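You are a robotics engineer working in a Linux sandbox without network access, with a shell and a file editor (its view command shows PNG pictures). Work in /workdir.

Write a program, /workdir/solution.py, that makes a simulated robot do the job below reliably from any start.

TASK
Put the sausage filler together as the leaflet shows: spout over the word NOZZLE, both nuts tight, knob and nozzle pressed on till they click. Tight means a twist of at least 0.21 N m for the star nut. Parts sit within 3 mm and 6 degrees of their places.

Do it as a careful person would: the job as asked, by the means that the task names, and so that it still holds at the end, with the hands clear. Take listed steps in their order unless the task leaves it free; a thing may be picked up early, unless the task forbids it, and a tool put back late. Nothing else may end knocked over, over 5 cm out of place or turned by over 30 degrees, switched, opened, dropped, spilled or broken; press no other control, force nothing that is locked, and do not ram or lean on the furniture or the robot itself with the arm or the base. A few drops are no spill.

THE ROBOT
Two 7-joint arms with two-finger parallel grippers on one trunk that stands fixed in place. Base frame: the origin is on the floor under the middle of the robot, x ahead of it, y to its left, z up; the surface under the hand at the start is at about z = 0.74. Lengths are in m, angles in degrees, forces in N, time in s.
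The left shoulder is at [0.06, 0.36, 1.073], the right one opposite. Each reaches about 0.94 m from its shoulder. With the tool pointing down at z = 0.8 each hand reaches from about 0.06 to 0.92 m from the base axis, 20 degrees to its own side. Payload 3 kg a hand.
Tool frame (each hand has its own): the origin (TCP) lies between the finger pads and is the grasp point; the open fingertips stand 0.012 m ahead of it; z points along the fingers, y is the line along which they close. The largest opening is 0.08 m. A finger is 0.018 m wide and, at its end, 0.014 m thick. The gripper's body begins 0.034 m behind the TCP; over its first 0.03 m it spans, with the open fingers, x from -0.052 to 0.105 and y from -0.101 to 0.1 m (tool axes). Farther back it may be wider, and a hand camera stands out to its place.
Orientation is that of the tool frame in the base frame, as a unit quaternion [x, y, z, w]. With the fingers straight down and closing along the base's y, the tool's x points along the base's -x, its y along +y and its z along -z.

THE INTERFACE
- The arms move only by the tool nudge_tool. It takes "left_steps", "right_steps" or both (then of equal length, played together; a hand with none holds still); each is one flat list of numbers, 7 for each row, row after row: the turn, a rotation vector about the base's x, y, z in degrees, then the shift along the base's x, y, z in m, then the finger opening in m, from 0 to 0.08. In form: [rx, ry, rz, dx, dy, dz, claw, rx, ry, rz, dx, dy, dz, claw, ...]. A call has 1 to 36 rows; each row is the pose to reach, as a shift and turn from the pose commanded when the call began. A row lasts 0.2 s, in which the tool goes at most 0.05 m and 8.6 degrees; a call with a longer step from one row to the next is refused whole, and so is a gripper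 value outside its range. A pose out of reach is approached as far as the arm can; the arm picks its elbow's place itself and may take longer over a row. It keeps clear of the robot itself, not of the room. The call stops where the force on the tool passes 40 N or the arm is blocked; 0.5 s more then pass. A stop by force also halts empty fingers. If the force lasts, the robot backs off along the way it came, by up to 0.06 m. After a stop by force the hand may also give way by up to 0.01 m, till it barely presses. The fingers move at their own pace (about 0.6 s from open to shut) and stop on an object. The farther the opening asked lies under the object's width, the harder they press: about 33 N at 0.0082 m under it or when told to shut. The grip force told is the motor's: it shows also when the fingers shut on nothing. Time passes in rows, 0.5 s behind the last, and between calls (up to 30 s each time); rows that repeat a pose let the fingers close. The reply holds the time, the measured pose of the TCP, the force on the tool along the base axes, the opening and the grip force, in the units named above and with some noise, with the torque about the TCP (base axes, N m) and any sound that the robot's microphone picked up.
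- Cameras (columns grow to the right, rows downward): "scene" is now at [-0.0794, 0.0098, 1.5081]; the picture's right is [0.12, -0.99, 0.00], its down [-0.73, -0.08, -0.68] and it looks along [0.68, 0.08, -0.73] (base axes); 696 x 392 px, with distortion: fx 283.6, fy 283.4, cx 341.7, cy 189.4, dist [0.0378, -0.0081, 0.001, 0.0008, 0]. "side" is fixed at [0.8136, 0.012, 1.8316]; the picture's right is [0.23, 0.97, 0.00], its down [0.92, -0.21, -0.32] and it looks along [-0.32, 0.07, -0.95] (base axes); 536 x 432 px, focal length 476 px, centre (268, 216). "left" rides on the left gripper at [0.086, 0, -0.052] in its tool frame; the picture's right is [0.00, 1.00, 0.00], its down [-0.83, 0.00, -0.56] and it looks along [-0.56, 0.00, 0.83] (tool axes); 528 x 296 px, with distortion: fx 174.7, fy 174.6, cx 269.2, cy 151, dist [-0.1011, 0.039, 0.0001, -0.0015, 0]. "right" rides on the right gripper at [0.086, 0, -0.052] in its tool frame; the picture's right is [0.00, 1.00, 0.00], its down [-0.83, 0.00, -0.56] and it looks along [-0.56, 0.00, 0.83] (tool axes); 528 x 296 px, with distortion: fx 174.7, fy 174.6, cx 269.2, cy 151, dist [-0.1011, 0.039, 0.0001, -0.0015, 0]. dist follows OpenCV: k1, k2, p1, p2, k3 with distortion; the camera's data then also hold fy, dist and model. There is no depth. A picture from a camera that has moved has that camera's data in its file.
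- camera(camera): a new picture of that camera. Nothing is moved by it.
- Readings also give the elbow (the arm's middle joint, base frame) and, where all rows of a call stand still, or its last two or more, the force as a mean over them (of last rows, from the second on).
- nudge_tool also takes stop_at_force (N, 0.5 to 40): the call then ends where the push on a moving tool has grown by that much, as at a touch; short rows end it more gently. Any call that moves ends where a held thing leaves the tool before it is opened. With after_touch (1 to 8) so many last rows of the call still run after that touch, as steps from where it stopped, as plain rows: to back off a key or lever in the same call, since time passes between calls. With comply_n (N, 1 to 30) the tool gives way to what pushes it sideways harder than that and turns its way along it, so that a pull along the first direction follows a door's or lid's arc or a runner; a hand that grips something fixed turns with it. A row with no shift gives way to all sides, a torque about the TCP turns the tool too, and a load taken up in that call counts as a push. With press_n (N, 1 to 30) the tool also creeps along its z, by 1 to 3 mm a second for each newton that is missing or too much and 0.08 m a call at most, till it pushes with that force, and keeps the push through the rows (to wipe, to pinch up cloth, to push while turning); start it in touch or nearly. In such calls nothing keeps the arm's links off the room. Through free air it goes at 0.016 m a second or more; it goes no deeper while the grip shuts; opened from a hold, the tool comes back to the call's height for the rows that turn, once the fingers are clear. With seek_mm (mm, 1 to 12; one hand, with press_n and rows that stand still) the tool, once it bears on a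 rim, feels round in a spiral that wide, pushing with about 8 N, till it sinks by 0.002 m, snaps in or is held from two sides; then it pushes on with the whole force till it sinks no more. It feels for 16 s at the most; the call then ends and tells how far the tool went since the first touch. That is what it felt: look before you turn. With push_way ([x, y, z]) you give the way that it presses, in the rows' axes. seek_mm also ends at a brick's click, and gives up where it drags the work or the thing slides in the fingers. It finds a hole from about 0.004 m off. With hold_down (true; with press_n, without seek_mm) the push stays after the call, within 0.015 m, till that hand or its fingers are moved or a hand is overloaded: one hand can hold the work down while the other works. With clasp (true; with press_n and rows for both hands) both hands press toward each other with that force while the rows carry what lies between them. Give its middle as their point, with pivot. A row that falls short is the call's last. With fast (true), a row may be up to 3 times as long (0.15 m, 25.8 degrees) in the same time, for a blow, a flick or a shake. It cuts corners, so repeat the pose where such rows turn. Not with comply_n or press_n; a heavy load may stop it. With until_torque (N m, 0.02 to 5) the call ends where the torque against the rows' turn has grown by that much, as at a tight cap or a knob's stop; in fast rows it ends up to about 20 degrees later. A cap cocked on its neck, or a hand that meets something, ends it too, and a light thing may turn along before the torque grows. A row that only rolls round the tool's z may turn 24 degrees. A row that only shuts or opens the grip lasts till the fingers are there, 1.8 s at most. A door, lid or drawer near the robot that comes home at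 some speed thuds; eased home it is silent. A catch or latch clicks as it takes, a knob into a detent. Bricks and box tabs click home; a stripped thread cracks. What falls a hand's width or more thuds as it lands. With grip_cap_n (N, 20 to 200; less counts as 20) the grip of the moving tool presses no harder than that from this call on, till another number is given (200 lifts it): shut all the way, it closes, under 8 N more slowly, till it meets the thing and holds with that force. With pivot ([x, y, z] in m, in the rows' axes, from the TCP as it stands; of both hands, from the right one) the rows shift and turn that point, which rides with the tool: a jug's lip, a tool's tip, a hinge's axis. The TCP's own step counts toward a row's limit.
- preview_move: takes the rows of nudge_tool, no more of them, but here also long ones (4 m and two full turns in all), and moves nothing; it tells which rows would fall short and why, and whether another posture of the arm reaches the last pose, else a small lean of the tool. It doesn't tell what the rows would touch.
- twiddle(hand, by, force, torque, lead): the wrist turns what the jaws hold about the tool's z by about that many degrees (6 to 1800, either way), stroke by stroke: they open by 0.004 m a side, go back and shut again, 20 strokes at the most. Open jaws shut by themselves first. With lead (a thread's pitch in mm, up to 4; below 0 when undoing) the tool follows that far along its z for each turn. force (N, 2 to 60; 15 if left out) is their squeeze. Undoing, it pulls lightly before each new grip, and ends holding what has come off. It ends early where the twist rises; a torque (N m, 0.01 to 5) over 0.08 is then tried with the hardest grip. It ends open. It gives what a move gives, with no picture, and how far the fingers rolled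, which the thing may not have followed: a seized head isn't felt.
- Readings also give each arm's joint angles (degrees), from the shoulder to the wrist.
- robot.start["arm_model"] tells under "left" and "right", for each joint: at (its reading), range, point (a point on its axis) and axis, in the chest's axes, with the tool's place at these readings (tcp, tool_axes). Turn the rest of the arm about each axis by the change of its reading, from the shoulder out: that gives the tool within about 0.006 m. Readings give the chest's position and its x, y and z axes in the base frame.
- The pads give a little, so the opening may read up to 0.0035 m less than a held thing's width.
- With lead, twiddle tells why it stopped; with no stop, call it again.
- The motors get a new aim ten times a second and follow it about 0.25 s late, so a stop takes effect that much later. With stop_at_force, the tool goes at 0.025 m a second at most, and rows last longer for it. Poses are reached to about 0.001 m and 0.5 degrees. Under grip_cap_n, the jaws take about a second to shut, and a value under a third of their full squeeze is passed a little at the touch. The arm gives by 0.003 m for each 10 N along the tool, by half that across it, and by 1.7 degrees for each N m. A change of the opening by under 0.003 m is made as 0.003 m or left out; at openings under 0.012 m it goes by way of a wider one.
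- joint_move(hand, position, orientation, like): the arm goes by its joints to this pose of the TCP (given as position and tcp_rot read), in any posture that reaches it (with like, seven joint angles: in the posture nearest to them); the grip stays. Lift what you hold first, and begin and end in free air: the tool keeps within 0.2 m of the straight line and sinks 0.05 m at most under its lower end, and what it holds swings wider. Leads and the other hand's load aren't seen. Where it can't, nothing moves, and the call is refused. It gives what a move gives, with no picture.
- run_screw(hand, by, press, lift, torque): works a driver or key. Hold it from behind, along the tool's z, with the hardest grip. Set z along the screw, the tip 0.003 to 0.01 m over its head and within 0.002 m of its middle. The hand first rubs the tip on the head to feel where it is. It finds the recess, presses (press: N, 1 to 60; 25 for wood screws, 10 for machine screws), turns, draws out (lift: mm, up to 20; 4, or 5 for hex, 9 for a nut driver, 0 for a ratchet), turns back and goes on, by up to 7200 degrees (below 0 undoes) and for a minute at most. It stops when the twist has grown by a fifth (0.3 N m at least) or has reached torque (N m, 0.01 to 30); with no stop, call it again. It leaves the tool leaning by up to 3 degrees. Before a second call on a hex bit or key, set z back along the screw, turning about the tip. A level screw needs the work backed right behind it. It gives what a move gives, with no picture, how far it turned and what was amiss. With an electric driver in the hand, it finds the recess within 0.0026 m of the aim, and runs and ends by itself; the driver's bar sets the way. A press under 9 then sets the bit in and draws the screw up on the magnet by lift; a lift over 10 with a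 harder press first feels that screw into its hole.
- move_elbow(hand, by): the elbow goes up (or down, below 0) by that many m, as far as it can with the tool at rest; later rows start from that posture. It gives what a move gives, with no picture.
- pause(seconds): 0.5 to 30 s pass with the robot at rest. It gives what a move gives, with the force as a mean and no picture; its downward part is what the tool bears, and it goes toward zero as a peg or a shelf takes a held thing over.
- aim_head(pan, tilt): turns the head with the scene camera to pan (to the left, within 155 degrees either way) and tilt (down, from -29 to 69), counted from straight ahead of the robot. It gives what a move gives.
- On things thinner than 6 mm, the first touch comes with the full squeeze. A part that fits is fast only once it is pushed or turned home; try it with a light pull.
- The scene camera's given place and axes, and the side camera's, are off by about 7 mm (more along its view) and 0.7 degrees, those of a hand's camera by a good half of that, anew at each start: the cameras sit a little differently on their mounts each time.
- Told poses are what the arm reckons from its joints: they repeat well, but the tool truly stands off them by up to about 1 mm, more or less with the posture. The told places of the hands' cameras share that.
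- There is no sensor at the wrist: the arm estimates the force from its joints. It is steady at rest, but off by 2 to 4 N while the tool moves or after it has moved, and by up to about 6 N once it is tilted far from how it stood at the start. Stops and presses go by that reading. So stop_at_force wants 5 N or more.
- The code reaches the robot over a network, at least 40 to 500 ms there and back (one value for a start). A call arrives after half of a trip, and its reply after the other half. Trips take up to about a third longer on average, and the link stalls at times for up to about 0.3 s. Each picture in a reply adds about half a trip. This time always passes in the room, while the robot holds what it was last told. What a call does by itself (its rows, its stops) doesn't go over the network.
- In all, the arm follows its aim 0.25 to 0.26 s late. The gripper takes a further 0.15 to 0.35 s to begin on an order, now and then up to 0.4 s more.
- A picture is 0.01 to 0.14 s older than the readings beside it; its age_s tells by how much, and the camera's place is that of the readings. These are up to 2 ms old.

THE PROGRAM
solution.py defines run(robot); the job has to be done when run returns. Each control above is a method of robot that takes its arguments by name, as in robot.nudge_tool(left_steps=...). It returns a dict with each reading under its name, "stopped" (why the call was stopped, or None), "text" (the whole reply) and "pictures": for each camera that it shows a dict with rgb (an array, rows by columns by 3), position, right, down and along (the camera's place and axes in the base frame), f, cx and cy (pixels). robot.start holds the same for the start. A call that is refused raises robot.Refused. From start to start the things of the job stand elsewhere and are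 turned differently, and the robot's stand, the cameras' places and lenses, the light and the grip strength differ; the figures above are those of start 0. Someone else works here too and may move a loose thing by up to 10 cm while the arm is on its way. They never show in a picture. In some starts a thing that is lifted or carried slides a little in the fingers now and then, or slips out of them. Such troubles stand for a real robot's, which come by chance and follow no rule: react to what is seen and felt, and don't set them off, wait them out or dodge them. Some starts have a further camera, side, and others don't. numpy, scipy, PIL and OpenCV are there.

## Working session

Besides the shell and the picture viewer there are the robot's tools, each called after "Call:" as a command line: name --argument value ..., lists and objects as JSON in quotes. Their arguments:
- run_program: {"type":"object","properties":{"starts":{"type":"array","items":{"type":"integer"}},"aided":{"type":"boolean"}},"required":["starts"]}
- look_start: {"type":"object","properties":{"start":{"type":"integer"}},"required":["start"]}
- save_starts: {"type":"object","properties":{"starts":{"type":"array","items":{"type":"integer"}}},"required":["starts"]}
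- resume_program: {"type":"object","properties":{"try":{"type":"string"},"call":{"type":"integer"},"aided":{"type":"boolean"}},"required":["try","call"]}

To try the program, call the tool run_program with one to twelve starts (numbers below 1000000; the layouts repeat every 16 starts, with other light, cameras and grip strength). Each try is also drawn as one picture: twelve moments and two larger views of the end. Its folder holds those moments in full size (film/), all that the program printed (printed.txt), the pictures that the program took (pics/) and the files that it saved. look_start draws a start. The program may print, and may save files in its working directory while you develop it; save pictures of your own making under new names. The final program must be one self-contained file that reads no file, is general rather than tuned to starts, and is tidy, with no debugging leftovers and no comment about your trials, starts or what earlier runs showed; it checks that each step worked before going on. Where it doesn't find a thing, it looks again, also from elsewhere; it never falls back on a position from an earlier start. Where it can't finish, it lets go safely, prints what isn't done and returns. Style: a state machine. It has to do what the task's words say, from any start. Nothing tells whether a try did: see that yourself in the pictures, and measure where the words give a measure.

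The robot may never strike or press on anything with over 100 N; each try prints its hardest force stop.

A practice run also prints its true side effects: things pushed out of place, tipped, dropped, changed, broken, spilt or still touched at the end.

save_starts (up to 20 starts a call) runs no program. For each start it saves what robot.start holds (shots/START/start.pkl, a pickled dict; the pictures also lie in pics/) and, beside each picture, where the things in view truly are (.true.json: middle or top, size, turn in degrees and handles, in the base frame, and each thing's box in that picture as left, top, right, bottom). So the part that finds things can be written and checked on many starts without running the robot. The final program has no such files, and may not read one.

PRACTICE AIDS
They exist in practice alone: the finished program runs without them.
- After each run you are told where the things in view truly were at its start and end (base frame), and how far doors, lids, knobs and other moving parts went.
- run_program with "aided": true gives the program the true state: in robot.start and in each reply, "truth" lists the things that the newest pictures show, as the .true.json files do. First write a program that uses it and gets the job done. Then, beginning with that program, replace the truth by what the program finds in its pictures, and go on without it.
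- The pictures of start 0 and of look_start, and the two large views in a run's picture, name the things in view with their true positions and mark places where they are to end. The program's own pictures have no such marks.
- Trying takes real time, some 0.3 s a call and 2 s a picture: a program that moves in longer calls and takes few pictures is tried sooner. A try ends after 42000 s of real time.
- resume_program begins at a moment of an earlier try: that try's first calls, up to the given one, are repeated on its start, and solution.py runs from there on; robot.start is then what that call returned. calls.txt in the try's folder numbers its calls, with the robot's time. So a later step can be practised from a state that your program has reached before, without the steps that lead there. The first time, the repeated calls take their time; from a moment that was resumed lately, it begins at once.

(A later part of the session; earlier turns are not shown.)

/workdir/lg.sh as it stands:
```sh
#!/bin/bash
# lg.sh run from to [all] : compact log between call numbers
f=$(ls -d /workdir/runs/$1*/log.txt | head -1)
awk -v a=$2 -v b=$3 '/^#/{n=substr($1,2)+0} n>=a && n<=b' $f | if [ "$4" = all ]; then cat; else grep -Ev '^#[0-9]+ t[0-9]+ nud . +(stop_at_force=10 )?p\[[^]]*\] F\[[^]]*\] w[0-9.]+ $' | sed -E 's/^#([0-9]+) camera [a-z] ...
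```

Call:
run_program --starts '[2,3,4,5,6,7]' --aided true

```text
start 2: the program ran to its end; ended at 1047 s after 533 calls; force stops 0; side effects: none; picture: runs/024_start2/film.png
truly, at the start (base frame, m): outlet head middle [0.499, 0.15, 0.775], turned -90.0 degrees; sealing ring middle [0.345, 0.15, 0.762], turned -90.0 degrees; filler barrel middle [0.438, 0.346, 0.804], turned 50.0 degrees; plunger middle [0.349, 0.297, 0.835], turned -80.0 degrees; cross bar middle [0.52, -0.35, 0.772], turned -90.0 degrees; guide bush middle [0.611, -0.383, 0.754], turned -89.0 degrees; star nut middle [0.349, -0.212, 0.763], turned 14.0 degrees; star nut middle [0.412, -0.386, 0.763], turned -6.0 degrees; plunger knob middle [0.533, -0.235, 0.767], turned 145.0 degrees; filling nozzle middle [0.438, -0.251, 0.763], turned -70.0 degrees; leaflet middle [0.737, -0.107, 0.873], turned -95.0 degrees; filler stand middle [0.495, -0.07, 0.846], turned -90.0 degrees; grey chopping board middle [0.435, -0.07, 0.753], turned -90.0 degrees
truly, at the end (base frame, m): outlet head middle [0.485, -0.07, 0.791], turned -89.0 degrees; sealing ring middle [0.496, -0.069, 0.804], turned -115.0 degrees; filler barrel middle [0.495, -0.07, 0.859], turned 20.0 degrees; plunger middle [0.495, -0.07, 0.891], turned -108.0 degrees; cross bar middle [0.495, -0.07, 0.918], turned -90.0 degrees; guide bush middle [0.495, -0.07, 0.924], turned 19.0 degrees; star nut middle [0.495, -0.014, 0.941], turned 38.0 degrees; star nut middle [0.495, -0.126, 0.935], turned 64.0 degrees; plunger knob middle [0.533, -0.235, 0.767], turned 145.0 degrees; filling nozzle middle [0.436, -0.252, 0.762], turned -140.0 degrees
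set_down: there is no place for the bush
set_down: there is no place for the bush
set_down: there is no place for the bush
check: row 1 steps farther than a row can; nothing moved
check: steps must be a list of 7 to 252 entries
check: steps must be a list of 7 to 252 entries
check: steps must be a list of 7 to 252 entries
check: steps must be a list of 7 to 252 entries
screw: the right hand can't reach that far
screw: the right hand can't reach that far
screw: the right hand can't reach that far
screw: the right hand can't reach that far
screw: the right hand can't reach that far
screw: the right hand can't reach that far
Not done: left star nut, knob, nozzle.
give_up: steps must be a list of 7 to 252 entries

start 3: the program ran to its end; ended at 791 s after 374 calls; force stops 0; side effects: filler barrel is still touched; picture: runs/024_start3/film.png
truly, at the start (base frame, m): outlet head middle [0.699, 0.2, 0.775], turned -90.0 degrees; sealing ring middle [0.545, 0.2, 0.762], turned -90.0 degrees; filler barrel middle [0.766, 0.36, 0.804], turned 166.0 degrees; plunger middle [0.589, 0.372, 0.835], turned 59.0 degrees; cross bar middle [0.72, -0.3, 0.772], turned -90.0 degrees; guide bush middle [0.477, -0.214, 0.762], turned 148.0 degrees; star nut middle [0.514, -0.093, 0.763], turned -75.0 degrees; star nut middle [0.516, -0.424, 0.763], turned -61.0 degrees; plunger knob middle [0.58, -0.344, 0.767], turned 126.0 degrees; filling nozzle middle [0.56, -0.033, 0.763], turned 15.0 degrees; grey chopping board middle [0.635, -0.02, 0.753], turned -90.0 degrees; filler stand middle [0.695, -0.02, 0.846], turned -90.0 degrees; leaflet middle [0.965, -0.066, 0.873], turned -95.0 degrees
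truly, at the end (base frame, m): outlet head middle [0.684, -0.02, 0.791], turned -89.0 degrees; sealing ring middle [0.695, -0.02, 0.804], turned -135.0 degrees; filler barrel middle [0.621, 0.578, 1.022], turned -174.0 degrees; plunger middle [0.589, 0.372, 0.835], turned 59.0 degrees; cross bar middle [0.72, -0.3, 0.772], turned -90.0 degrees; guide bush middle [0.477, -0.214, 0.762], turned 148.0 degrees; star nut middle [0.514, -0.093, 0.763], turned -75.0 degrees; star nut middle [0.516, -0.424, 0.763], turned -61.0 degrees; plunger knob middle [0.58, -0.344, 0.767], turned 126.0 degrees; filling nozzle middle [0.561, -0.035, 0.762], turned -55.0 degrees; pepper pot middle [0.605, -0.705, 0.773], turned -90.0 degrees; salt pot middle [0.605, -0.785, 0.773], turned -90.0 degrees; red checked napkin middle [0.797, -0.824, 0.76], its own corners [[0.851, -0.755, 0.741], [0.899, -0.84, 0.741], [0.679, -0.915, 0.746], [0.661, -0.839, 0.741]], 27% lying open
pick: the head slipped out of the fingers
aim: the left hand has no free way
pick: the barrel slipped out of the fingers
search: the left hand has no free way
search: the left hand has no free way
search: the left hand has no free way
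search: the left hand has no free way
search: the left hand has no free way
search: the left hand has no free way
search: the left hand has no free way
search: the left hand has no free way
search: the left hand has no free way
search: the left hand has no free way
Not done: barrel, plunger, cross bar, guide bush, right star nut, left star nut, knob, nozzle.

start 4: the program ran to its end; ended at 1532 s after 660 calls; force stops 10, the hardest at 63 N; side effects: none; picture: runs/024_start4/film.png
truly, at the start (base frame, m): outlet head middle [0.649, 0.2, 0.775], turned -90.0 degrees; sealing ring middle [0.495, 0.2, 0.762], turned -90.0 degrees; filler barrel middle [0.711, 0.298, 0.804], turned -172.0 degrees; plunger middle [0.584, 0.353, 0.835], turned -132.0 degrees; cross bar middle [0.67, -0.3, 0.772], turned -90.0 degrees; guide bush middle [0.588, -0.296, 0.762], turned -54.0 degrees; star nut middle [0.721, -0.267, 0.763], turned -8.0 degrees; star nut middle [0.572, -0.42, 0.763], turned 150.0 degrees; plunger knob middle [0.487, -0.027, 0.767], turned 4.0 degrees; filling nozzle middle [0.779, -0.064, 0.751], turned 4.0 degrees; grey chopping board middle [0.585, -0.02, 0.753], turned -90.0 degrees; filler stand middle [0.645, -0.02, 0.846], turned -90.0 degrees
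truly, at the end (base frame, m): outlet head middle [0.634, -0.02, 0.791], turned -90.0 degrees; sealing ring middle [0.646, -0.02, 0.804], turned -137.0 degrees; filler barrel middle [0.483, 0.041, 0.805], turned 164.0 degrees; plunger middle [0.484, 0.041, 0.835], turned -161.0 degrees; cross bar middle [0.67, -0.3, 0.772], turned -90.0 degrees; guide bush middle [0.588, -0.296, 0.762], turned -54.0 degrees; star nut middle [0.721, -0.267, 0.763], turned -8.0 degrees; star nut middle [0.572, -0.42, 0.763], turned 150.0 degrees; plunger knob middle [0.487, -0.027, 0.767], turned 4.0 degrees; filling nozzle middle [0.773, -0.066, 0.751], turned 14.0 degrees; pepper pot middle [0.555, -0.705, 0.773], turned -90.0 degrees; salt pot middle [0.555, -0.785, 0.773], turned -90.0 degrees; red checked napkin middle [0.747, -0.824, 0.76], its own corners [[0.801, -0.755, 0.741], [0.849, -0.84, 0.741], [0.629, -0.915, 0.746], [0.611, -0.839, 0.741]], 27% lying open
aim: the right hand met something
search: the left hand met something
search: the left hand met something
search: the left hand met something
search: the left hand met something
search: the left hand met something
search: the left hand met something
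search: the left hand met something
search: the left hand met something
search: the left hand met something
search: the left hand met something
Not done: plunger, cross bar, guide bush, right star nut, left star nut, knob, nozzle.

start 5: the program ran to its end; ended at 1597 s after 698 calls; force stops 0; side effects: none; picture: runs/024_start5/film.png
truly, at the start (base frame, m): outlet head middle [0.549, 0.15, 0.775], turned -90.0 degrees; sealing ring middle [0.395, 0.15, 0.762], turned -90.0 degrees; filler barrel middle [0.64, 0.267, 0.804], turned -8.0 degrees; plunger middle [0.36, 0.034, 0.835], turned -33.0 degrees; cross bar middle [0.57, -0.35, 0.772], turned -90.0 degrees; guide bush middle [0.615, -0.212, 0.762], turned 28.0 degrees; star nut middle [0.327, -0.202, 0.763], turned 24.0 degrees; star nut middle [0.313, -0.307, 0.754], turned 76.0 degrees; plunger knob middle [0.477, -0.473, 0.767], turned 159.0 degrees; filling nozzle middle [0.416, -0.299, 0.762], turned 87.0 degrees; leaflet middle [0.818, -0.051, 0.873], turned -98.0 degrees; filler stand middle [0.545, -0.07, 0.846], turned -90.0 degrees; grey chopping board middle [0.485, -0.07, 0.753], turned -90.0 degrees
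truly, at the end (base frame, m): outlet head middle [0.536, -0.069, 0.791], turned -90.0 degrees; sealing ring middle [0.547, -0.069, 0.804], turned -129.0 degrees; filler barrel middle [0.547, -0.07, 0.859], turned -39.0 degrees; plunger middle [0.546, -0.07, 0.89], turned -45.0 degrees; cross bar middle [0.546, -0.07, 0.918], turned -90.0 degrees; guide bush middle [0.546, -0.07, 0.924], turned 97.0 degrees; star nut middle [0.546, -0.125, 0.934], turned -74.0 degrees; star nut middle [0.546, -0.013, 0.935], turned -160.0 degrees; plunger knob middle [0.546, -0.07, 0.975], turned -155.0 degrees; filling nozzle middle [0.464, -0.069, 0.785], turned -90.0 degrees; pepper pot middle [0.455, -0.755, 0.773], turned -90.0 degrees; salt pot middle [0.455, -0.835, 0.773], turned -90.0 degrees; red checked napkin middle [0.647, -0.874, 0.76], its own corners [[0.701, -0.805, 0.741], [0.749, -0.89, 0.741], [0.529, -0.965, 0.746], [0.511, -0.889, 0.741]], 27% lying open
pick: the right hand can't reach that far
pick: the left hand can't reach that far
pick: the left hand can't reach that far
The sausage filler is put together.

start 6: the program ran to its end; ended at 841 s after 453 calls; force stops 0; side effects: none; picture: runs/024_start6/film.png
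truly, at the start (base frame, m): outlet head middle [0.649, 0.35, 0.775], turned -90.0 degrees; sealing ring middle [0.495, 0.35, 0.762], turned -90.0 degrees; filler barrel middle [0.819, 0.455, 0.769], turned 91.0 degrees; plunger middle [0.476, 0.212, 0.835], turned -48.0 degrees; cross bar middle [0.67, -0.15, 0.772], turned -90.0 degrees; guide bush middle [0.504, -0.285, 0.762], turned 41.0 degrees; star nut middle [0.728, -0.135, 0.763], turned -46.0 degrees; star nut middle [0.592, -0.317, 0.755], turned 4.0 degrees; plunger knob middle [0.455, 0.04, 0.767], turned 148.0 degrees; filling nozzle middle [0.542, -0.07, 0.762], turned 7.0 degrees; filler stand middle [0.645, 0.13, 0.846], turned -90.0 degrees; grey chopping board middle [0.585, 0.13, 0.753], turned -90.0 degrees
truly, at the end (base frame, m): outlet head middle [0.635, 0.13, 0.791], turned -91.0 degrees; sealing ring middle [0.646, 0.131, 0.804], turned -157.0 degrees; filler barrel middle [0.646, 0.131, 0.859], turned -85.0 degrees; plunger middle [0.646, 0.13, 0.89], turned -45.0 degrees; cross bar middle [0.625, -0.15, 0.767], turned -120.0 degrees; guide bush middle [0.504, -0.285, 0.762], turned 41.0 degrees; star nut middle [0.728, -0.135, 0.763], turned -46.0 degrees; star nut middle [0.592, -0.317, 0.755], turned 4.0 degrees; plunger knob middle [0.455, 0.04, 0.767], turned 148.0 degrees; filling nozzle middle [0.542, -0.07, 0.762], turned 7.0 degrees; pepper pot middle [0.555, -0.555, 0.773], turned -90.0 degrees; salt pot middle [0.555, -0.635, 0.773], turned -90.0 degrees; red checked napkin middle [0.747, -0.674, 0.76], its own corners [[0.801, -0.605, 0.741], [0.849, -0.69, 0.741], [0.628, -0.765, 0.746], [0.61, -0.689, 0.741]], 27% lying open
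pick: the left hand has no free way
pick: the left hand has no free way
pick: the left hand has no free way
pick: the left hand has no free way
pick: the left hand has no free way
pick: the left hand has no free way
pick: the left hand has no free way
pick: the left hand has no free way
pick: the left hand has no free way
pick: the left hand has no free way
pick: the left hand has no free way
Not done: cross bar, guide bush, right star nut, left star nut, knob, nozzle.

start 7: the program ran to its end; ended at 1246 s after 540 calls; force stops 1, the hardest at 42 N; side effects: none; picture: runs/024_start7/film.png
truly, at the start (base frame, m): outlet head middle [0.649, 0.25, 0.775], turned -90.0 degrees; sealing ring middle [0.495, 0.25, 0.762], turned -90.0 degrees; filler barrel middle [0.74, 0.364, 0.804], turned 146.0 degrees; plunger middle [0.567, 0.374, 0.835], turned 28.0 degrees; cross bar middle [0.67, -0.25, 0.772], turned -90.0 degrees; guide bush middle [0.613, -0.335, 0.762], turned -177.0 degrees; star nut middle [0.734, -0.132, 0.763], turned 99.0 degrees; star nut middle [0.527, -0.061, 0.763], turned 113.0 degrees; plunger knob middle [0.411, -0.291, 0.758], turned 161.0 degrees; filling nozzle middle [0.554, -0.417, 0.758], turned -16.0 degrees; grey chopping board middle [0.585, 0.03, 0.753], turned -90.0 degrees; filler stand middle [0.645, 0.03, 0.846], turned -90.0 degrees; leaflet middle [0.911, -0.013, 0.873], turned -89.0 degrees
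truly, at the end (base frame, m): outlet head middle [0.635, 0.03, 0.791], turned -90.0 degrees; sealing ring middle [0.64, 0.021, 0.817], turned -171.0 degrees; filler barrel middle [0.74, 0.364, 0.804], turned 146.0 degrees; plunger middle [0.567, 0.374, 0.835], turned 28.0 degrees; cross bar middle [0.67, -0.25, 0.772], turned -90.0 degrees; guide bush middle [0.613, -0.335, 0.762], turned -177.0 degrees; star nut middle [0.734, -0.132, 0.763], turned 99.0 degrees; star nut middle [0.527, -0.061, 0.763], turned 113.0 degrees; plunger knob middle [0.411, -0.291, 0.758], turned 159.0 degrees; filling nozzle middle [0.554, -0.417, 0.758], turned -16.0 degrees; pepper pot middle [0.555, -0.655, 0.773], turned -90.0 degrees; salt pot middle [0.555, -0.735, 0.773], turned -90.0 degrees; red checked napkin middle [0.747, -0.774, 0.76], its own corners [[0.801, -0.705, 0.741], [0.849, -0.79, 0.741], [0.629, -0.865, 0.746], [0.611, -0.789, 0.741]], 27% lying open
aim: the head slipped out of the fingers
aim: the head slipped out of the fingers
pick: the fingers didn't shut on the head
pick: the fingers didn't shut on the ring
aim: the ring slipped out of the fingers
Not done: sealing ring, barrel, plunger, cross bar, guide bush, right star nut, left star nut, knob, nozzle.
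```

```bash
cd /workdir; python3 sm.py 024; for d in runs/024*; do grep wall $d/joints.txt | tail -1; done
```

```text
024_start2 SEARCH:bush SEARCH:nozzle | 0:head/l room50 L(0.31 z-1.4 yaw1.6) PINCH | 1:ring/l room32 L(0.30 z6.3) | 2:barrel/l room22 L(0.18 z-0.7) | 3:plunger/l room50 lean15 L(0.28 z-0.7) | 4:bar/r room26 L(0.23 z-0.1) | 5:bush/r/relay room5 SET_DOWN !!there is no place for the bush RECOVER SET_DOWN !!there is no place for the bush RECOVER SET_DOWN !!there is no place for the bush RECOVER <thud> SEARCH:bush | 5:bush/r/relay room23 lean52 SET_DOWN SEARCH:bush | 5:bush/r room22 L(0.26 z0.3) | 6:nut/r room47 seek L(0.37 z6.3) SCREW | 7:nut/r room17 oor#434 !!row 1 steps farther than a row can; nothing moved RECOVER oor#438 oor#439 oor#440 !!steps must be a list of 7 to 252 entries RECOVER oor#444 oor#445 oor#446 !!steps must be a list of 7 to 252 entries RECOVER oor#448 oor#450 oor#451 oor#452 !!steps must be a list of 7 to 252 entries RECOVER oor#454 oor#456 oor#457 oor#458 !!steps must be a list of 7 to 252 entries RECOVER oor#460 oor#462 oor#463 oor#464 oor#465 L(0.43 z2.2) SCREW oor#466 oor#467 oor#468 oor#469 !!the right hand can't reach that far RECOVER oor#471 oor#473 oor#474 oor#475 oor#476 L(0.36 z2.5) SCREW oor#477 oor#478 oor#479 oor#480 !!the right hand can't reach that far RECOVER oor#482 oor#484 oor#485 oor#486 oor#487 L(0.45 z2.4) SCREW oor#488 oor#489 oor#490 oor#491 !!the right hand can't reach that far RECOVER oor#493 oor#495 oor#496 oor#497 oor#498 L(0.42 z2.7) SCREW oor#499 oor#500 oor#501 oor#502 !!the right hand can't reach that far RECOVER oor#504 oor#506 oor#507 oor#508 oor#509 L(0.42 z3.) SCREW oor#510 oor#511 oor#512 oor#513 !!the right hand can't reach that far RECOVER oor#515 oor#517 oor#518 oor#519 oor#520 L(0.42 z3.4) SCREW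 oor#521 oor#522 oor#523 oor#524 !!the right hand can't reach that far RECOVER GIVE_UP oor#526 oor#527 !!steps must be a list of 7 to 252 entries
024_start3 SEARCH:nozzle | 0:head/l room25 !!the head slipped out of the fingers RECOVER SEARCH:head | 0:head/l room45 !!the left hand has no free way RECOVER SET_DOWN SEARCH:head | 0:head/r room50 L(0.28 z-0.8 yaw1.8) PINCH | 1:ring/l room50 L(0.29 z3.6) | 2:barrel/l room50 !!the barrel slipped out of the fingers RECOVER SEARCH:barrel !!the left hand has no free way RECOVER SEARCH:barrel !!the left hand has no free way RECOVER SEARCH:barrel !!the left hand has no free way RECOVER SEARCH:barrel !!the left hand has no free way RECOVER SEARCH:barrel !!the left hand has no free way RECOVER SEARCH:barrel !!the left hand has no free way RECOVER SEARCH:barrel !!the left hand has no free way RECOVER SEARCH:barrel !!the left hand has no free way RECOVER SEARCH:barrel !!the left hand has no free way RECOVER SEARCH:barrel !!the left hand has no free way RECOVER GIVE_UP
024_start4 SEARCH:nozzle DRAG:nozzle SEARCH:nozzle | 0:head/l/relay room22 SET_DOWN SEARCH:head | 0:head/l room21 L(0.30 z0.4 yaw1.2) PINCH | 1:ring/l room39 L(0.40 z1.4) | 2:barrel/l room27 L(0.19 z-0.6) | 3:plunger/l room50 L(0.28 z-2.4) | 3:plunger/r room33 !!the right hand met something RECOVER SET_DOWN SEARCH:stand SEARCH:plunger FORCE#328 !!the left hand met something RECOVER SEARCH:stand SEARCH:plunger FORCE#364 !!the left hand met something RECOVER SEARCH:stand SEARCH:plunger FORCE#400 !!the left hand met something RECOVER SEARCH:stand SEARCH:plunger FORCE#436 !!the left hand met something RECOVER SEARCH:stand SEARCH:plunger FORCE#472 !!the left hand met something RECOVER SEARCH:stand SEARCH:plunger FORCE#507 !!the left hand met something RECOVER SEARCH:stand SEARCH:plunger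 FORCE#544 !!the left hand met something RECOVER SEARCH:stand SEARCH:plunger FORCE#580 !!the left hand met something RECOVER SEARCH:stand SEARCH:plunger FORCE#619 !!the left hand met something RECOVER SEARCH:stand SEARCH:plunger FORCE#657 !!the left hand met something RECOVER GIVE_UP
024_start5 SEARCH:nut SEARCH:nozzle | 0:head/r room50 L(0.34 z-0.8 yaw-1.6) PINCH | 1:ring/l room39 L(0.32 z0.6) | 2:barrel/l room50 L(0.19 z-0.7) | 3:plunger/r room50 L(0.29 z-0.7) | 4:bar/r room50 L(0.24 z-1.) | 5:bush/r room12 L(0.32 z0.8) | 6:nut/r/relay room26 lean31 oor#283 oor#284 !!the right hand can't reach that far RECOVER SEARCH:nut | 6:nut/l/relay room26 lean31 oor#297 oor#298 !!the left hand can't reach that far RECOVER oor#300 SEARCH:nut | 6:nut/l/relay room33 lean52 oor#313 oor#314 !!the left hand can't reach that far RECOVER SEARCH:nut | 6:nut/l/relay room17 SET_DOWN SEARCH:nut | 6:nut/r room33 seek L(0.34 z5.6) SCREW | 7:nut/r room17 seek L(0.33 z6.6) SCREW | 8:knob/r room50 <snap> L(0.33 z-0.7) | 9:nozzle/r/relay room8 SET_DOWN SEARCH:nozzle | 9:nozzle/l room24 lean34 seek <snap> L(0.43 z1.2) REVIEW L(0.39 z-0.4) L(0.40 z0.1) L(0.32 z-0.6) L(0.51 z0.5)
024_start6 SEARCH:head SEARCH:barrel SEARCH:bar SEARCH:nut SEARCH:nozzle | 0:head/l room50 L(0.27 z-0.2 yaw-0.3) PINCH | 1:ring/l room49 L(0.30 z1.) | 2:barrel/l/relay room50 lean31 SET_DOWN SEARCH:barrel | 2:barrel/l room22 L(0.19 z-0.6) | 3:plunger/l room50 L(0.25 z91.) PRESS L(0.26 z-0.1) | 4:bar/r/relay room19 SET_DOWN SEARCH:bar | 4:bar/r/relay room47 lean9 SET_DOWN SEARCH:bar | 4:bar/l room25 lean8 !!the left hand has no free way RECOVER SEARCH:bar | 4:bar/l room25 lean9 !!the left hand has no free way RECOVER SEARCH:bar | 4:bar/l room25 lean8 !!the left hand has no free way RECOVER SEARCH:bar | 4:bar/l room25 lean9 !!the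 left hand has no free way RECOVER SEARCH:bar | 4:bar/l room25 lean8 !!the left hand has no free way RECOVER SEARCH:bar | 4:bar/l room25 lean9 !!the left hand has no free way RECOVER SEARCH:bar | 4:bar/l room25 lean9 !!the left hand has no free way RECOVER SEARCH:bar | 4:bar/l room25 lean9 !!the left hand has no free way RECOVER SEARCH:bar | 4:bar/l room25 lean9 !!the left hand has no free way RECOVER SEARCH:bar | 4:bar/l room25 lean9 !!the left hand has no free way RECOVER SEARCH:bar | 4:bar/l room25 lean9 !!the left hand has no free way RECOVER GIVE_UP
024_start7 SEARCH:head SEARCH:barrel SEARCH:bar SEARCH:knob SEARCH:nozzle | 0:head/l/relay room21 SET_DOWN SEARCH:head | 0:head/l room45 !!the head slipped out of the fingers RECOVER SEARCH:head | 0:head/l room47 lean4 <thud> !!the head slipped out of the fingers RECOVER SEARCH:head | 0:head/l room28 !!the fingers didn't shut on the head RECOVER SEARCH:head | 0:head/r room50 seek L(0.29 z1. yaw-0.5) PINCH | 1:ring/l room38 FORCE#264 !!the fingers didn't shut on the ring RECOVER SEARCH:ring | 1:ring/l room16 !!the ring slipped out of the fingers RECOVER SEARCH:ring SEARCH:ring SEARCH:ring GIVE_UP
wall 7 1263 cpu 80
wall 2 826 cpu 59
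wall 3 1374 cpu 73
wall 10 2306 cpu 155
wall 4 880 cpu 91
wall 1 972 cpu 80
```

```bash
cd /workdir
s(){ ./lg.sh $1 $2 $3 all | cut -c1-${4:-150}; }; echo S3; grep -n -B7 -m1 "head slipped" runs/024_start3/log.txt | cut -d- -f2- | cut -c1-140 | sed -E 's/ +/ /g'; grep -B5 -A7 -m1 "barrel slipped" runs/024_start3/log.txt | cut -c1-140 | sed -E 's/ +/ /g'; echo S7; grep -B4 -A3 -E "slipped" runs/024_start7/log.txt | cut -c1-140 | sed -E 's/ +/ /g'; echo S4; grep -A1 -m1 "locate plunger" runs/024_start4/log.txt
```

```text
S3
#44 t103 nud l p[743.2 200.7 825.3] F[-0.4, -0.6, -0.4] w0.0243 
#45 camera left [18]
 follow head [0.38, 0.39] [709.9 201.5 752.7] ax[-0. -0. 1.] yaw-1.2 err[0. 2. 1.] tilt0/90 tyaw0.0
#46 t104 nud l stop_at_force=10 p[742.7 199.9 825.4] F[0.1, -1.1, -0.1] w0.0243 
#47 t107 nud l stop_at_force=7.0 p[743. 199.8 800.6] F[0.1, 1.1, 0.7] w0.0243 
#48 t108 nud l p[743. 199.8 800.6] F[-0.1, 1.4, 0.9] w0.005 
#49 t111 nud l stop_at_force=11 p[742.9 199.8 841.1] F[-0.7, 0.2, -1.9] w0.0 stopped in row 10 (left hand): the held thing left the tool; th
74:!! SETBACK the head slipped out of the fingers
#200 t384 nud l stop_at_force=10 p[766.4 361.2 875.6] F[-0.9, 0.5, 0.0] w0.0785 
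#201 t386 nud l stop_at_force=7.0 p[766. 361.4 850.7] F[-0.1, 0.9, 0.1] w0.0785 
#202 t388 nud l p[765.9 361.3 850.8] F[-0.2, 1.2, -0.1] w0.0592 
#203 t390 nud l stop_at_force=11 p[766. 360.9 883. ] F[-0.1, 1.2, -0.4] w0.0493 stopped in row 8 (left hand): the held thing left the tool;
#204 t392 nud l p[766.3 361.7 850.3] F[0.1, -0.5, 0.3] w0.0 
!! SETBACK the barrel slipped out of the fingers
== RECOVER step2 barrel
#205 t398 nud l p[766.6 361.3 851.7] F[-0.6, 0.8, 2.6] w0.025 
#206 t401 nud l stop_at_force=12 p[766.3 360.8 895. ] F[0.3, 1.3, -1.5] w0.025 
== PLAN step2 after call 206
== SEARCH step2 barrel
#207 t403 nud l p[727.5 384.1 930.5] F[-0.2, 0.4, -2.6] w0.025 
#208 camera left [59]
S7
#112 camera left [40]
 load 0.37 [ 1.7 -32.5 46.9] ax[-0.032 -0.002 -0.999] yaw90.5 err[ 1. 1. -0.] tilt2/91 tyaw-54.0
== AIM step0 head
#113 t274 nud l p[520.4 93. 928.7] F[-1.1, 0.3, -1.1] w0.0 stopped in row 3 (left hand): the held thing left the tool; the commanded pose
!! SETBACK the head slipped out of the fingers
== RECOVER step0 head
#114 t276 nud l p[520.3 92.9 928.8] F[-1.2, 0.3, -1.0] w0.0179 
#115 t280 nud l stop_at_force=12 p[520.6 92.8 974.1] F[-0.8, -0.7, -1.1] w0.0179 
--
#136 camera left [47]
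 load 0.37 [ 1.2 -32.7 47.6] ax[-0.025 0.002 -1. ] yaw89.1 err[1. 0. 1.] tilt2/91 tyaw-54.0
== AIM step0 head
#137 t325 nud l p[ 522.2 92.6 1013.9] F[-0.8, -1.0, -0.8] w0.0 heard: thud | stopped in row 6 (left hand): the held thing left the tool; 
!! SETBACK the head slipped out of the fingers
== RECOVER step0 head
#138 t327 nud l p[ 522.4 92.4 1013.9] F[-0.4, -0.6, -0.7] w0.0179 
#139 t330 nud l stop_at_force=12 p[ 522.3 92.5 1058.7] F[-0.3, 0.0, -0.9] w0.0179 
--
 stand True [0.47, 0.47] [645.1 30.1 751. ] ax[0. 0. 1.] yaw0.0 err[0. 0. 0.] tilt0/0 tyaw0.0
 base [645.5 29.5 767. ] ax[-0. 0. 1.] yaw0.0
#288 t661 nud l p[671.4 31.2 978.5] F[-0.6, 0.0, -0.7] w0.0066 
#289 t667 nud l stop_at_force=10 p[670.5 32.2 853.2] F[-0.2, -0.2, -0.1] w0.0 stopped in row 27 (left hand): the held thing left the tool; 
!! SETBACK the ring slipped out of the fingers
== RECOVER step1 ring
#290 t669 nud l p[670.3 32.2 853.5] F[-0.3, -0.3, -0.1] w0.0199 
#291 t672 nud l stop_at_force=12 p[670.6 32.7 897.8] F[-0.7, -0.7, -0.9] w0.0199 
S4
  locate plunger 0.28 off [ 2.  -4.9 -2.4] ax[-0.005  0.004  1.   ] yaw-28.6 3
  check PLAN err[ 1. -5. -1.] tilt0/0
```

```bash
cd /workdir && ls && wc -l src/*.py && cat src/40_arm.py
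```

```text
base.py
build.sh
cal0.py
dev.py
devlog.py
ed.py
exp
lg.sh
mont.py
pics
runs
see.py
shots
sm.py
solution.py
src
start0
t1.py
t10.py
t11.py
t12.py
t13.py
t14.py
t15.py
t16.py
t17.py
t18.py
t19.py
t2.py
t20.py
t21.py
t22.py
t23.py
t24.py
t25.py
t26.py
t27.py
t28.py
t3.py
t3b.py
t4.py
t5.py
t6.py
t7.py
t8.py
t9.py
tmp
up.py
   105 src/00_head.py
   169 src/10_shapes.py
    57 src/15_parts.py
   206 src/20_view.py
   141 src/25_calib.py
   150 src/30_scene.py
   183 src/35_find.py
   172 src/40_arm.py
   278 src/45_plan.py
   308 src/50_worker.py
   596 src/60_job.py
  2365 total
# ---------------------------------------------------------------- arms

DOWN = np.diag([-1.0, 1.0, -1.0])
OPEN = 0.08
UPPER_ARM, FOREARM = 0.3266, 0.3928


def attitude(yaw=0.0, tilt=0.0):
    """The tool's axes. At yaw 0 the camera is on the robot's side; a tilt of 34 makes it look straight down."""
    return turn(EZ, yaw) @ turn(EY, tilt) @ DOWN


def looking_at(target, rotation, distance):
    return pose(target - rotation @ apply(CAMERA, EZ * distance), rotation)


class Arm:
    """One arm with its gripper and camera. Its readings come from the rig's latest reply."""

    def __init__(self, rig, side):
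        self.rig, self.side = rig, side
        self.sign = 1 if side == "left" else -1
        self.claw = OPEN
        self.mount, self.grey = np.zeros(7), np.zeros(3)
        self.offset = np.zeros(3)
        chest = pose(rig.readings["chest position"], np.array(rig.readings["chest axes"]).T)
        self.shoulder = apply(chest, rig.readings["arm_model"][side]["point"][0])

    def reading(self, name):
        return self.rig.readings[f"{self.side}_{name}"]

    @property
    def pose(self):
        return pose(self.position, Rotation.from_quat(self.reading("tcp_rot")).as_matrix())

    @property
    def position(self):
        return self.reading("position") + self.offset

    @property
    def opening(self):
        return self.reading("width")

    @property
    def force(self):
        return np.array(self.reading("contact_force"), float)

    def split(self, tool):
        """A pose's attitude as a lean from the vertical and a yaw, the yaw within the wrist's range."""
        lean = swing(-EZ, tool[:3, 2])
        middle = heading(tool[:3, 3] - self.shoulder) - 45.0 * self.sign
        return rotvec(lean), middle + wrap(heading(lean.T @ tool[:3, 1]) - 90 - middle)

    def wrist(self, tool):
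        """With the elbow up: the wrist's frame (the tool's, x toward the forearm) and the forearm's (z toward the elbow)."""
        knuckle = centre = apply(tool, [0, 0, -0.21])
        for _ in range(3):
            span, way = np.linalg.norm(centre - self.shoulder), unit(centre - self.shoulder)
            along = (UPPER_ARM ** 2 - FOREARM ** 2 + span ** 2) / (2 * span)
            elbow = self.shoulder + way * along + unit(EZ - way * way[2]) * math.sqrt(max(UPPER_ARM ** 2 - along ** 2, 0))
            across = unit(np.cross(tool[:3, 2], elbow - knuckle))
            centre = knuckle + 0.088 * np.cross(across, tool[:3, 2])
        return (pose(tool[:3, 3], frame_of(across, tool[:3, 2])),
                pose(centre, frame_of(-across * self.sign, unit(elbow - centre))))

    def slack(self, tool):
        """How far the pose lies within the arm's reach, in m; a degree of the wrist's roll counts as a mm."""
        wrist, forearm = self.wrist(tool)
        span = np.linalg.norm(forearm[:3, 3] - self.shoulder)
        roll = -heading(wrist[:3, :3].T @ tool[:3, 0])
        yaw = self.split(tool)[1] - heading(tool[:3, 3] - self.shoulder)
        spare = 160 - max(abs(wrap(roll + 45 * self.sign)), abs(yaw + 45 * self.sign))
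        return min(UPPER_ARM + FOREARM - 0.015 - span, span - 0.2, spare * MM)

    def awkwardness(self, tool):
        """A cost for rolling the wrist far from its middle and for reaching over to the other arm's side."""
        roll = self.split(tool)[1] - heading(tool[:3, 3] - self.shoulder) + 25 * self.sign
        return (roll / 110) ** 2 + max(0.05 - self.sign * tool[1, 3], 0) * 5

    def boxes(self, tool, opening):
        """The fingers, the hand, the wrist and the forearm at this pose."""
        half = opening / 2 / MM
        fingers = [box(x0, x1, side * (half + y0), side * (half + y1), z0, z1)
                   for x0, x1, y0, y1, z0, z1 in FINGER_BOXES for side in (1, -1)]
        wrist, forearm = self.wrist(tool)
        return placed(tool, fingers + HAND_BOXES) + placed(wrist, WRIST_BOXES) + placed(forearm, FOREARM_BOXES)

    def line(self, start, end, step=0.04, spin=7.5):
        """Poses from start to end, at most one row's way apart."""
        (lean0, yaw0), (lean1, yaw1) = self.split(start), self.split(end)
        sweep = math.hypot(math.degrees(np.linalg.norm(lean1 - lean0)), yaw1 - yaw0) * 1.1
        count = max(1, math.ceil(np.linalg.norm(end[:3, 3] - start[:3, 3]) / step), math.ceil(sweep / spin))
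        return [pose(start[:3, 3] + (end[:3, 3] - start[:3, 3]) * s,
                     Rotation.from_rotvec(lean0 + (lean1 - lean0) * s).as_matrix() @ attitude(yaw0 + (yaw1 - yaw0) * s))
                for s in np.arange(1, count + 1) / count]

    def rows(self, poses):
        here = self.pose
        return {f"{self.side}_steps": [float(v) for t in poses for v in (
            *np.degrees(rotvec(t[:3, :3] @ here[:3, :3].T)), *(t[:3, 3] - here[:3, 3]), self.claw)]}

    def play(self, poses, **options):
        """Runs through the poses; tells why the arm stopped, or None."""
        while poses:
            here = self.pose
            far = [np.linalg.norm(rotvec(t[:3, :3] @ here[:3, :3].T)) > 2.6 for t in poses[:36]] + [True]
            count = far.index(True)
            stopped = self.rig.call("nudge_tool", **self.rows(poses[:count]), **options)["stopped"]
            if stopped:
                return stopped
            poses = poses[count:]
        return None

    def path(self, targets, step=0.04, spin=7.5):
        """Rows through the targets, with a halt at each so that no corner is cut."""
        poses = [self.pose]
        for target in targets:
            poses += self.line(poses[-1], target, step, spin) + [target]
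        return poses[1:]

    def move(self, *targets, claw=None, step=0.04, spin=7.5, **options):
        self.claw = self.claw if claw is None else float(np.clip(claw, 0, OPEN))
        return self.play(self.path(targets, step, spin), **options)

    def shift(self, by, **options):
        return self.move(shifted(self.pose, by), **options)

    def grip(self, claw, **options):
        self.claw = float(np.clip(claw, 0, OPEN))
        self.play([self.pose] * 3, **options)

    def push(self, force, way, seconds=3.0, **options):
        """Presses along the way with this force."""
        return self.play([self.pose] * round(seconds / 0.2), press_n=float(force), push_way=[float(v) for v in way], **options)

    def relax(self, way):
        """Takes back the push that a press along the way has left."""
        give = 0.25 * MM * (1 + (way @ self.pose[:3, 2]) ** 2)
        self.shift(-way * give * max(-self.force @ way - 1, 0), step=4 * MM)

    def unwind(self):
        """In free air: takes up the posture with the upper arm leaning forward, in which the shoulder has room to turn."""
        joints = self.reading("joint angles")
        if joints[1] < 0 or abs(joints[0]) > 70:
            self.rig.call("joint_move", hand=self.side, position=[float(v) for v in self.reading("position")],
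                          orientation=[float(v) for v in self.reading("tcp_rot")],
                          like=[-30.0 * self.sign, 20.0, 15.0 * self.sign, 95.0, 0.0, 65.0, 0.0])

    def look(self):
        picture = self.rig.call("camera", camera=self.side)["pictures"][self.side]
        view = View(picture, self.mount, self.opening, self.grey)
        self.offset = view.tool[:3, 3] - self.reading("position")
        return view


class Rig:
    """The robot's interface, with the latest readings and sounds."""

    def __init__(self, robot):
        self.robot = robot
        self.readings = dict(robot.start)
        self.clicks = 0
        self.left, self.right = Arm(self, "left"), Arm(self, "right")
        self.arms = (self.left, self.right)

    def call(self, tool, **arguments):
        reply = getattr(self.robot, tool)(**arguments)
        self.readings.update(reply)
        self.clicks += any(line.startswith("heard") and ("snap" in line or "click" in line) for line in reply["text"].split("\n"))
        return reply
```

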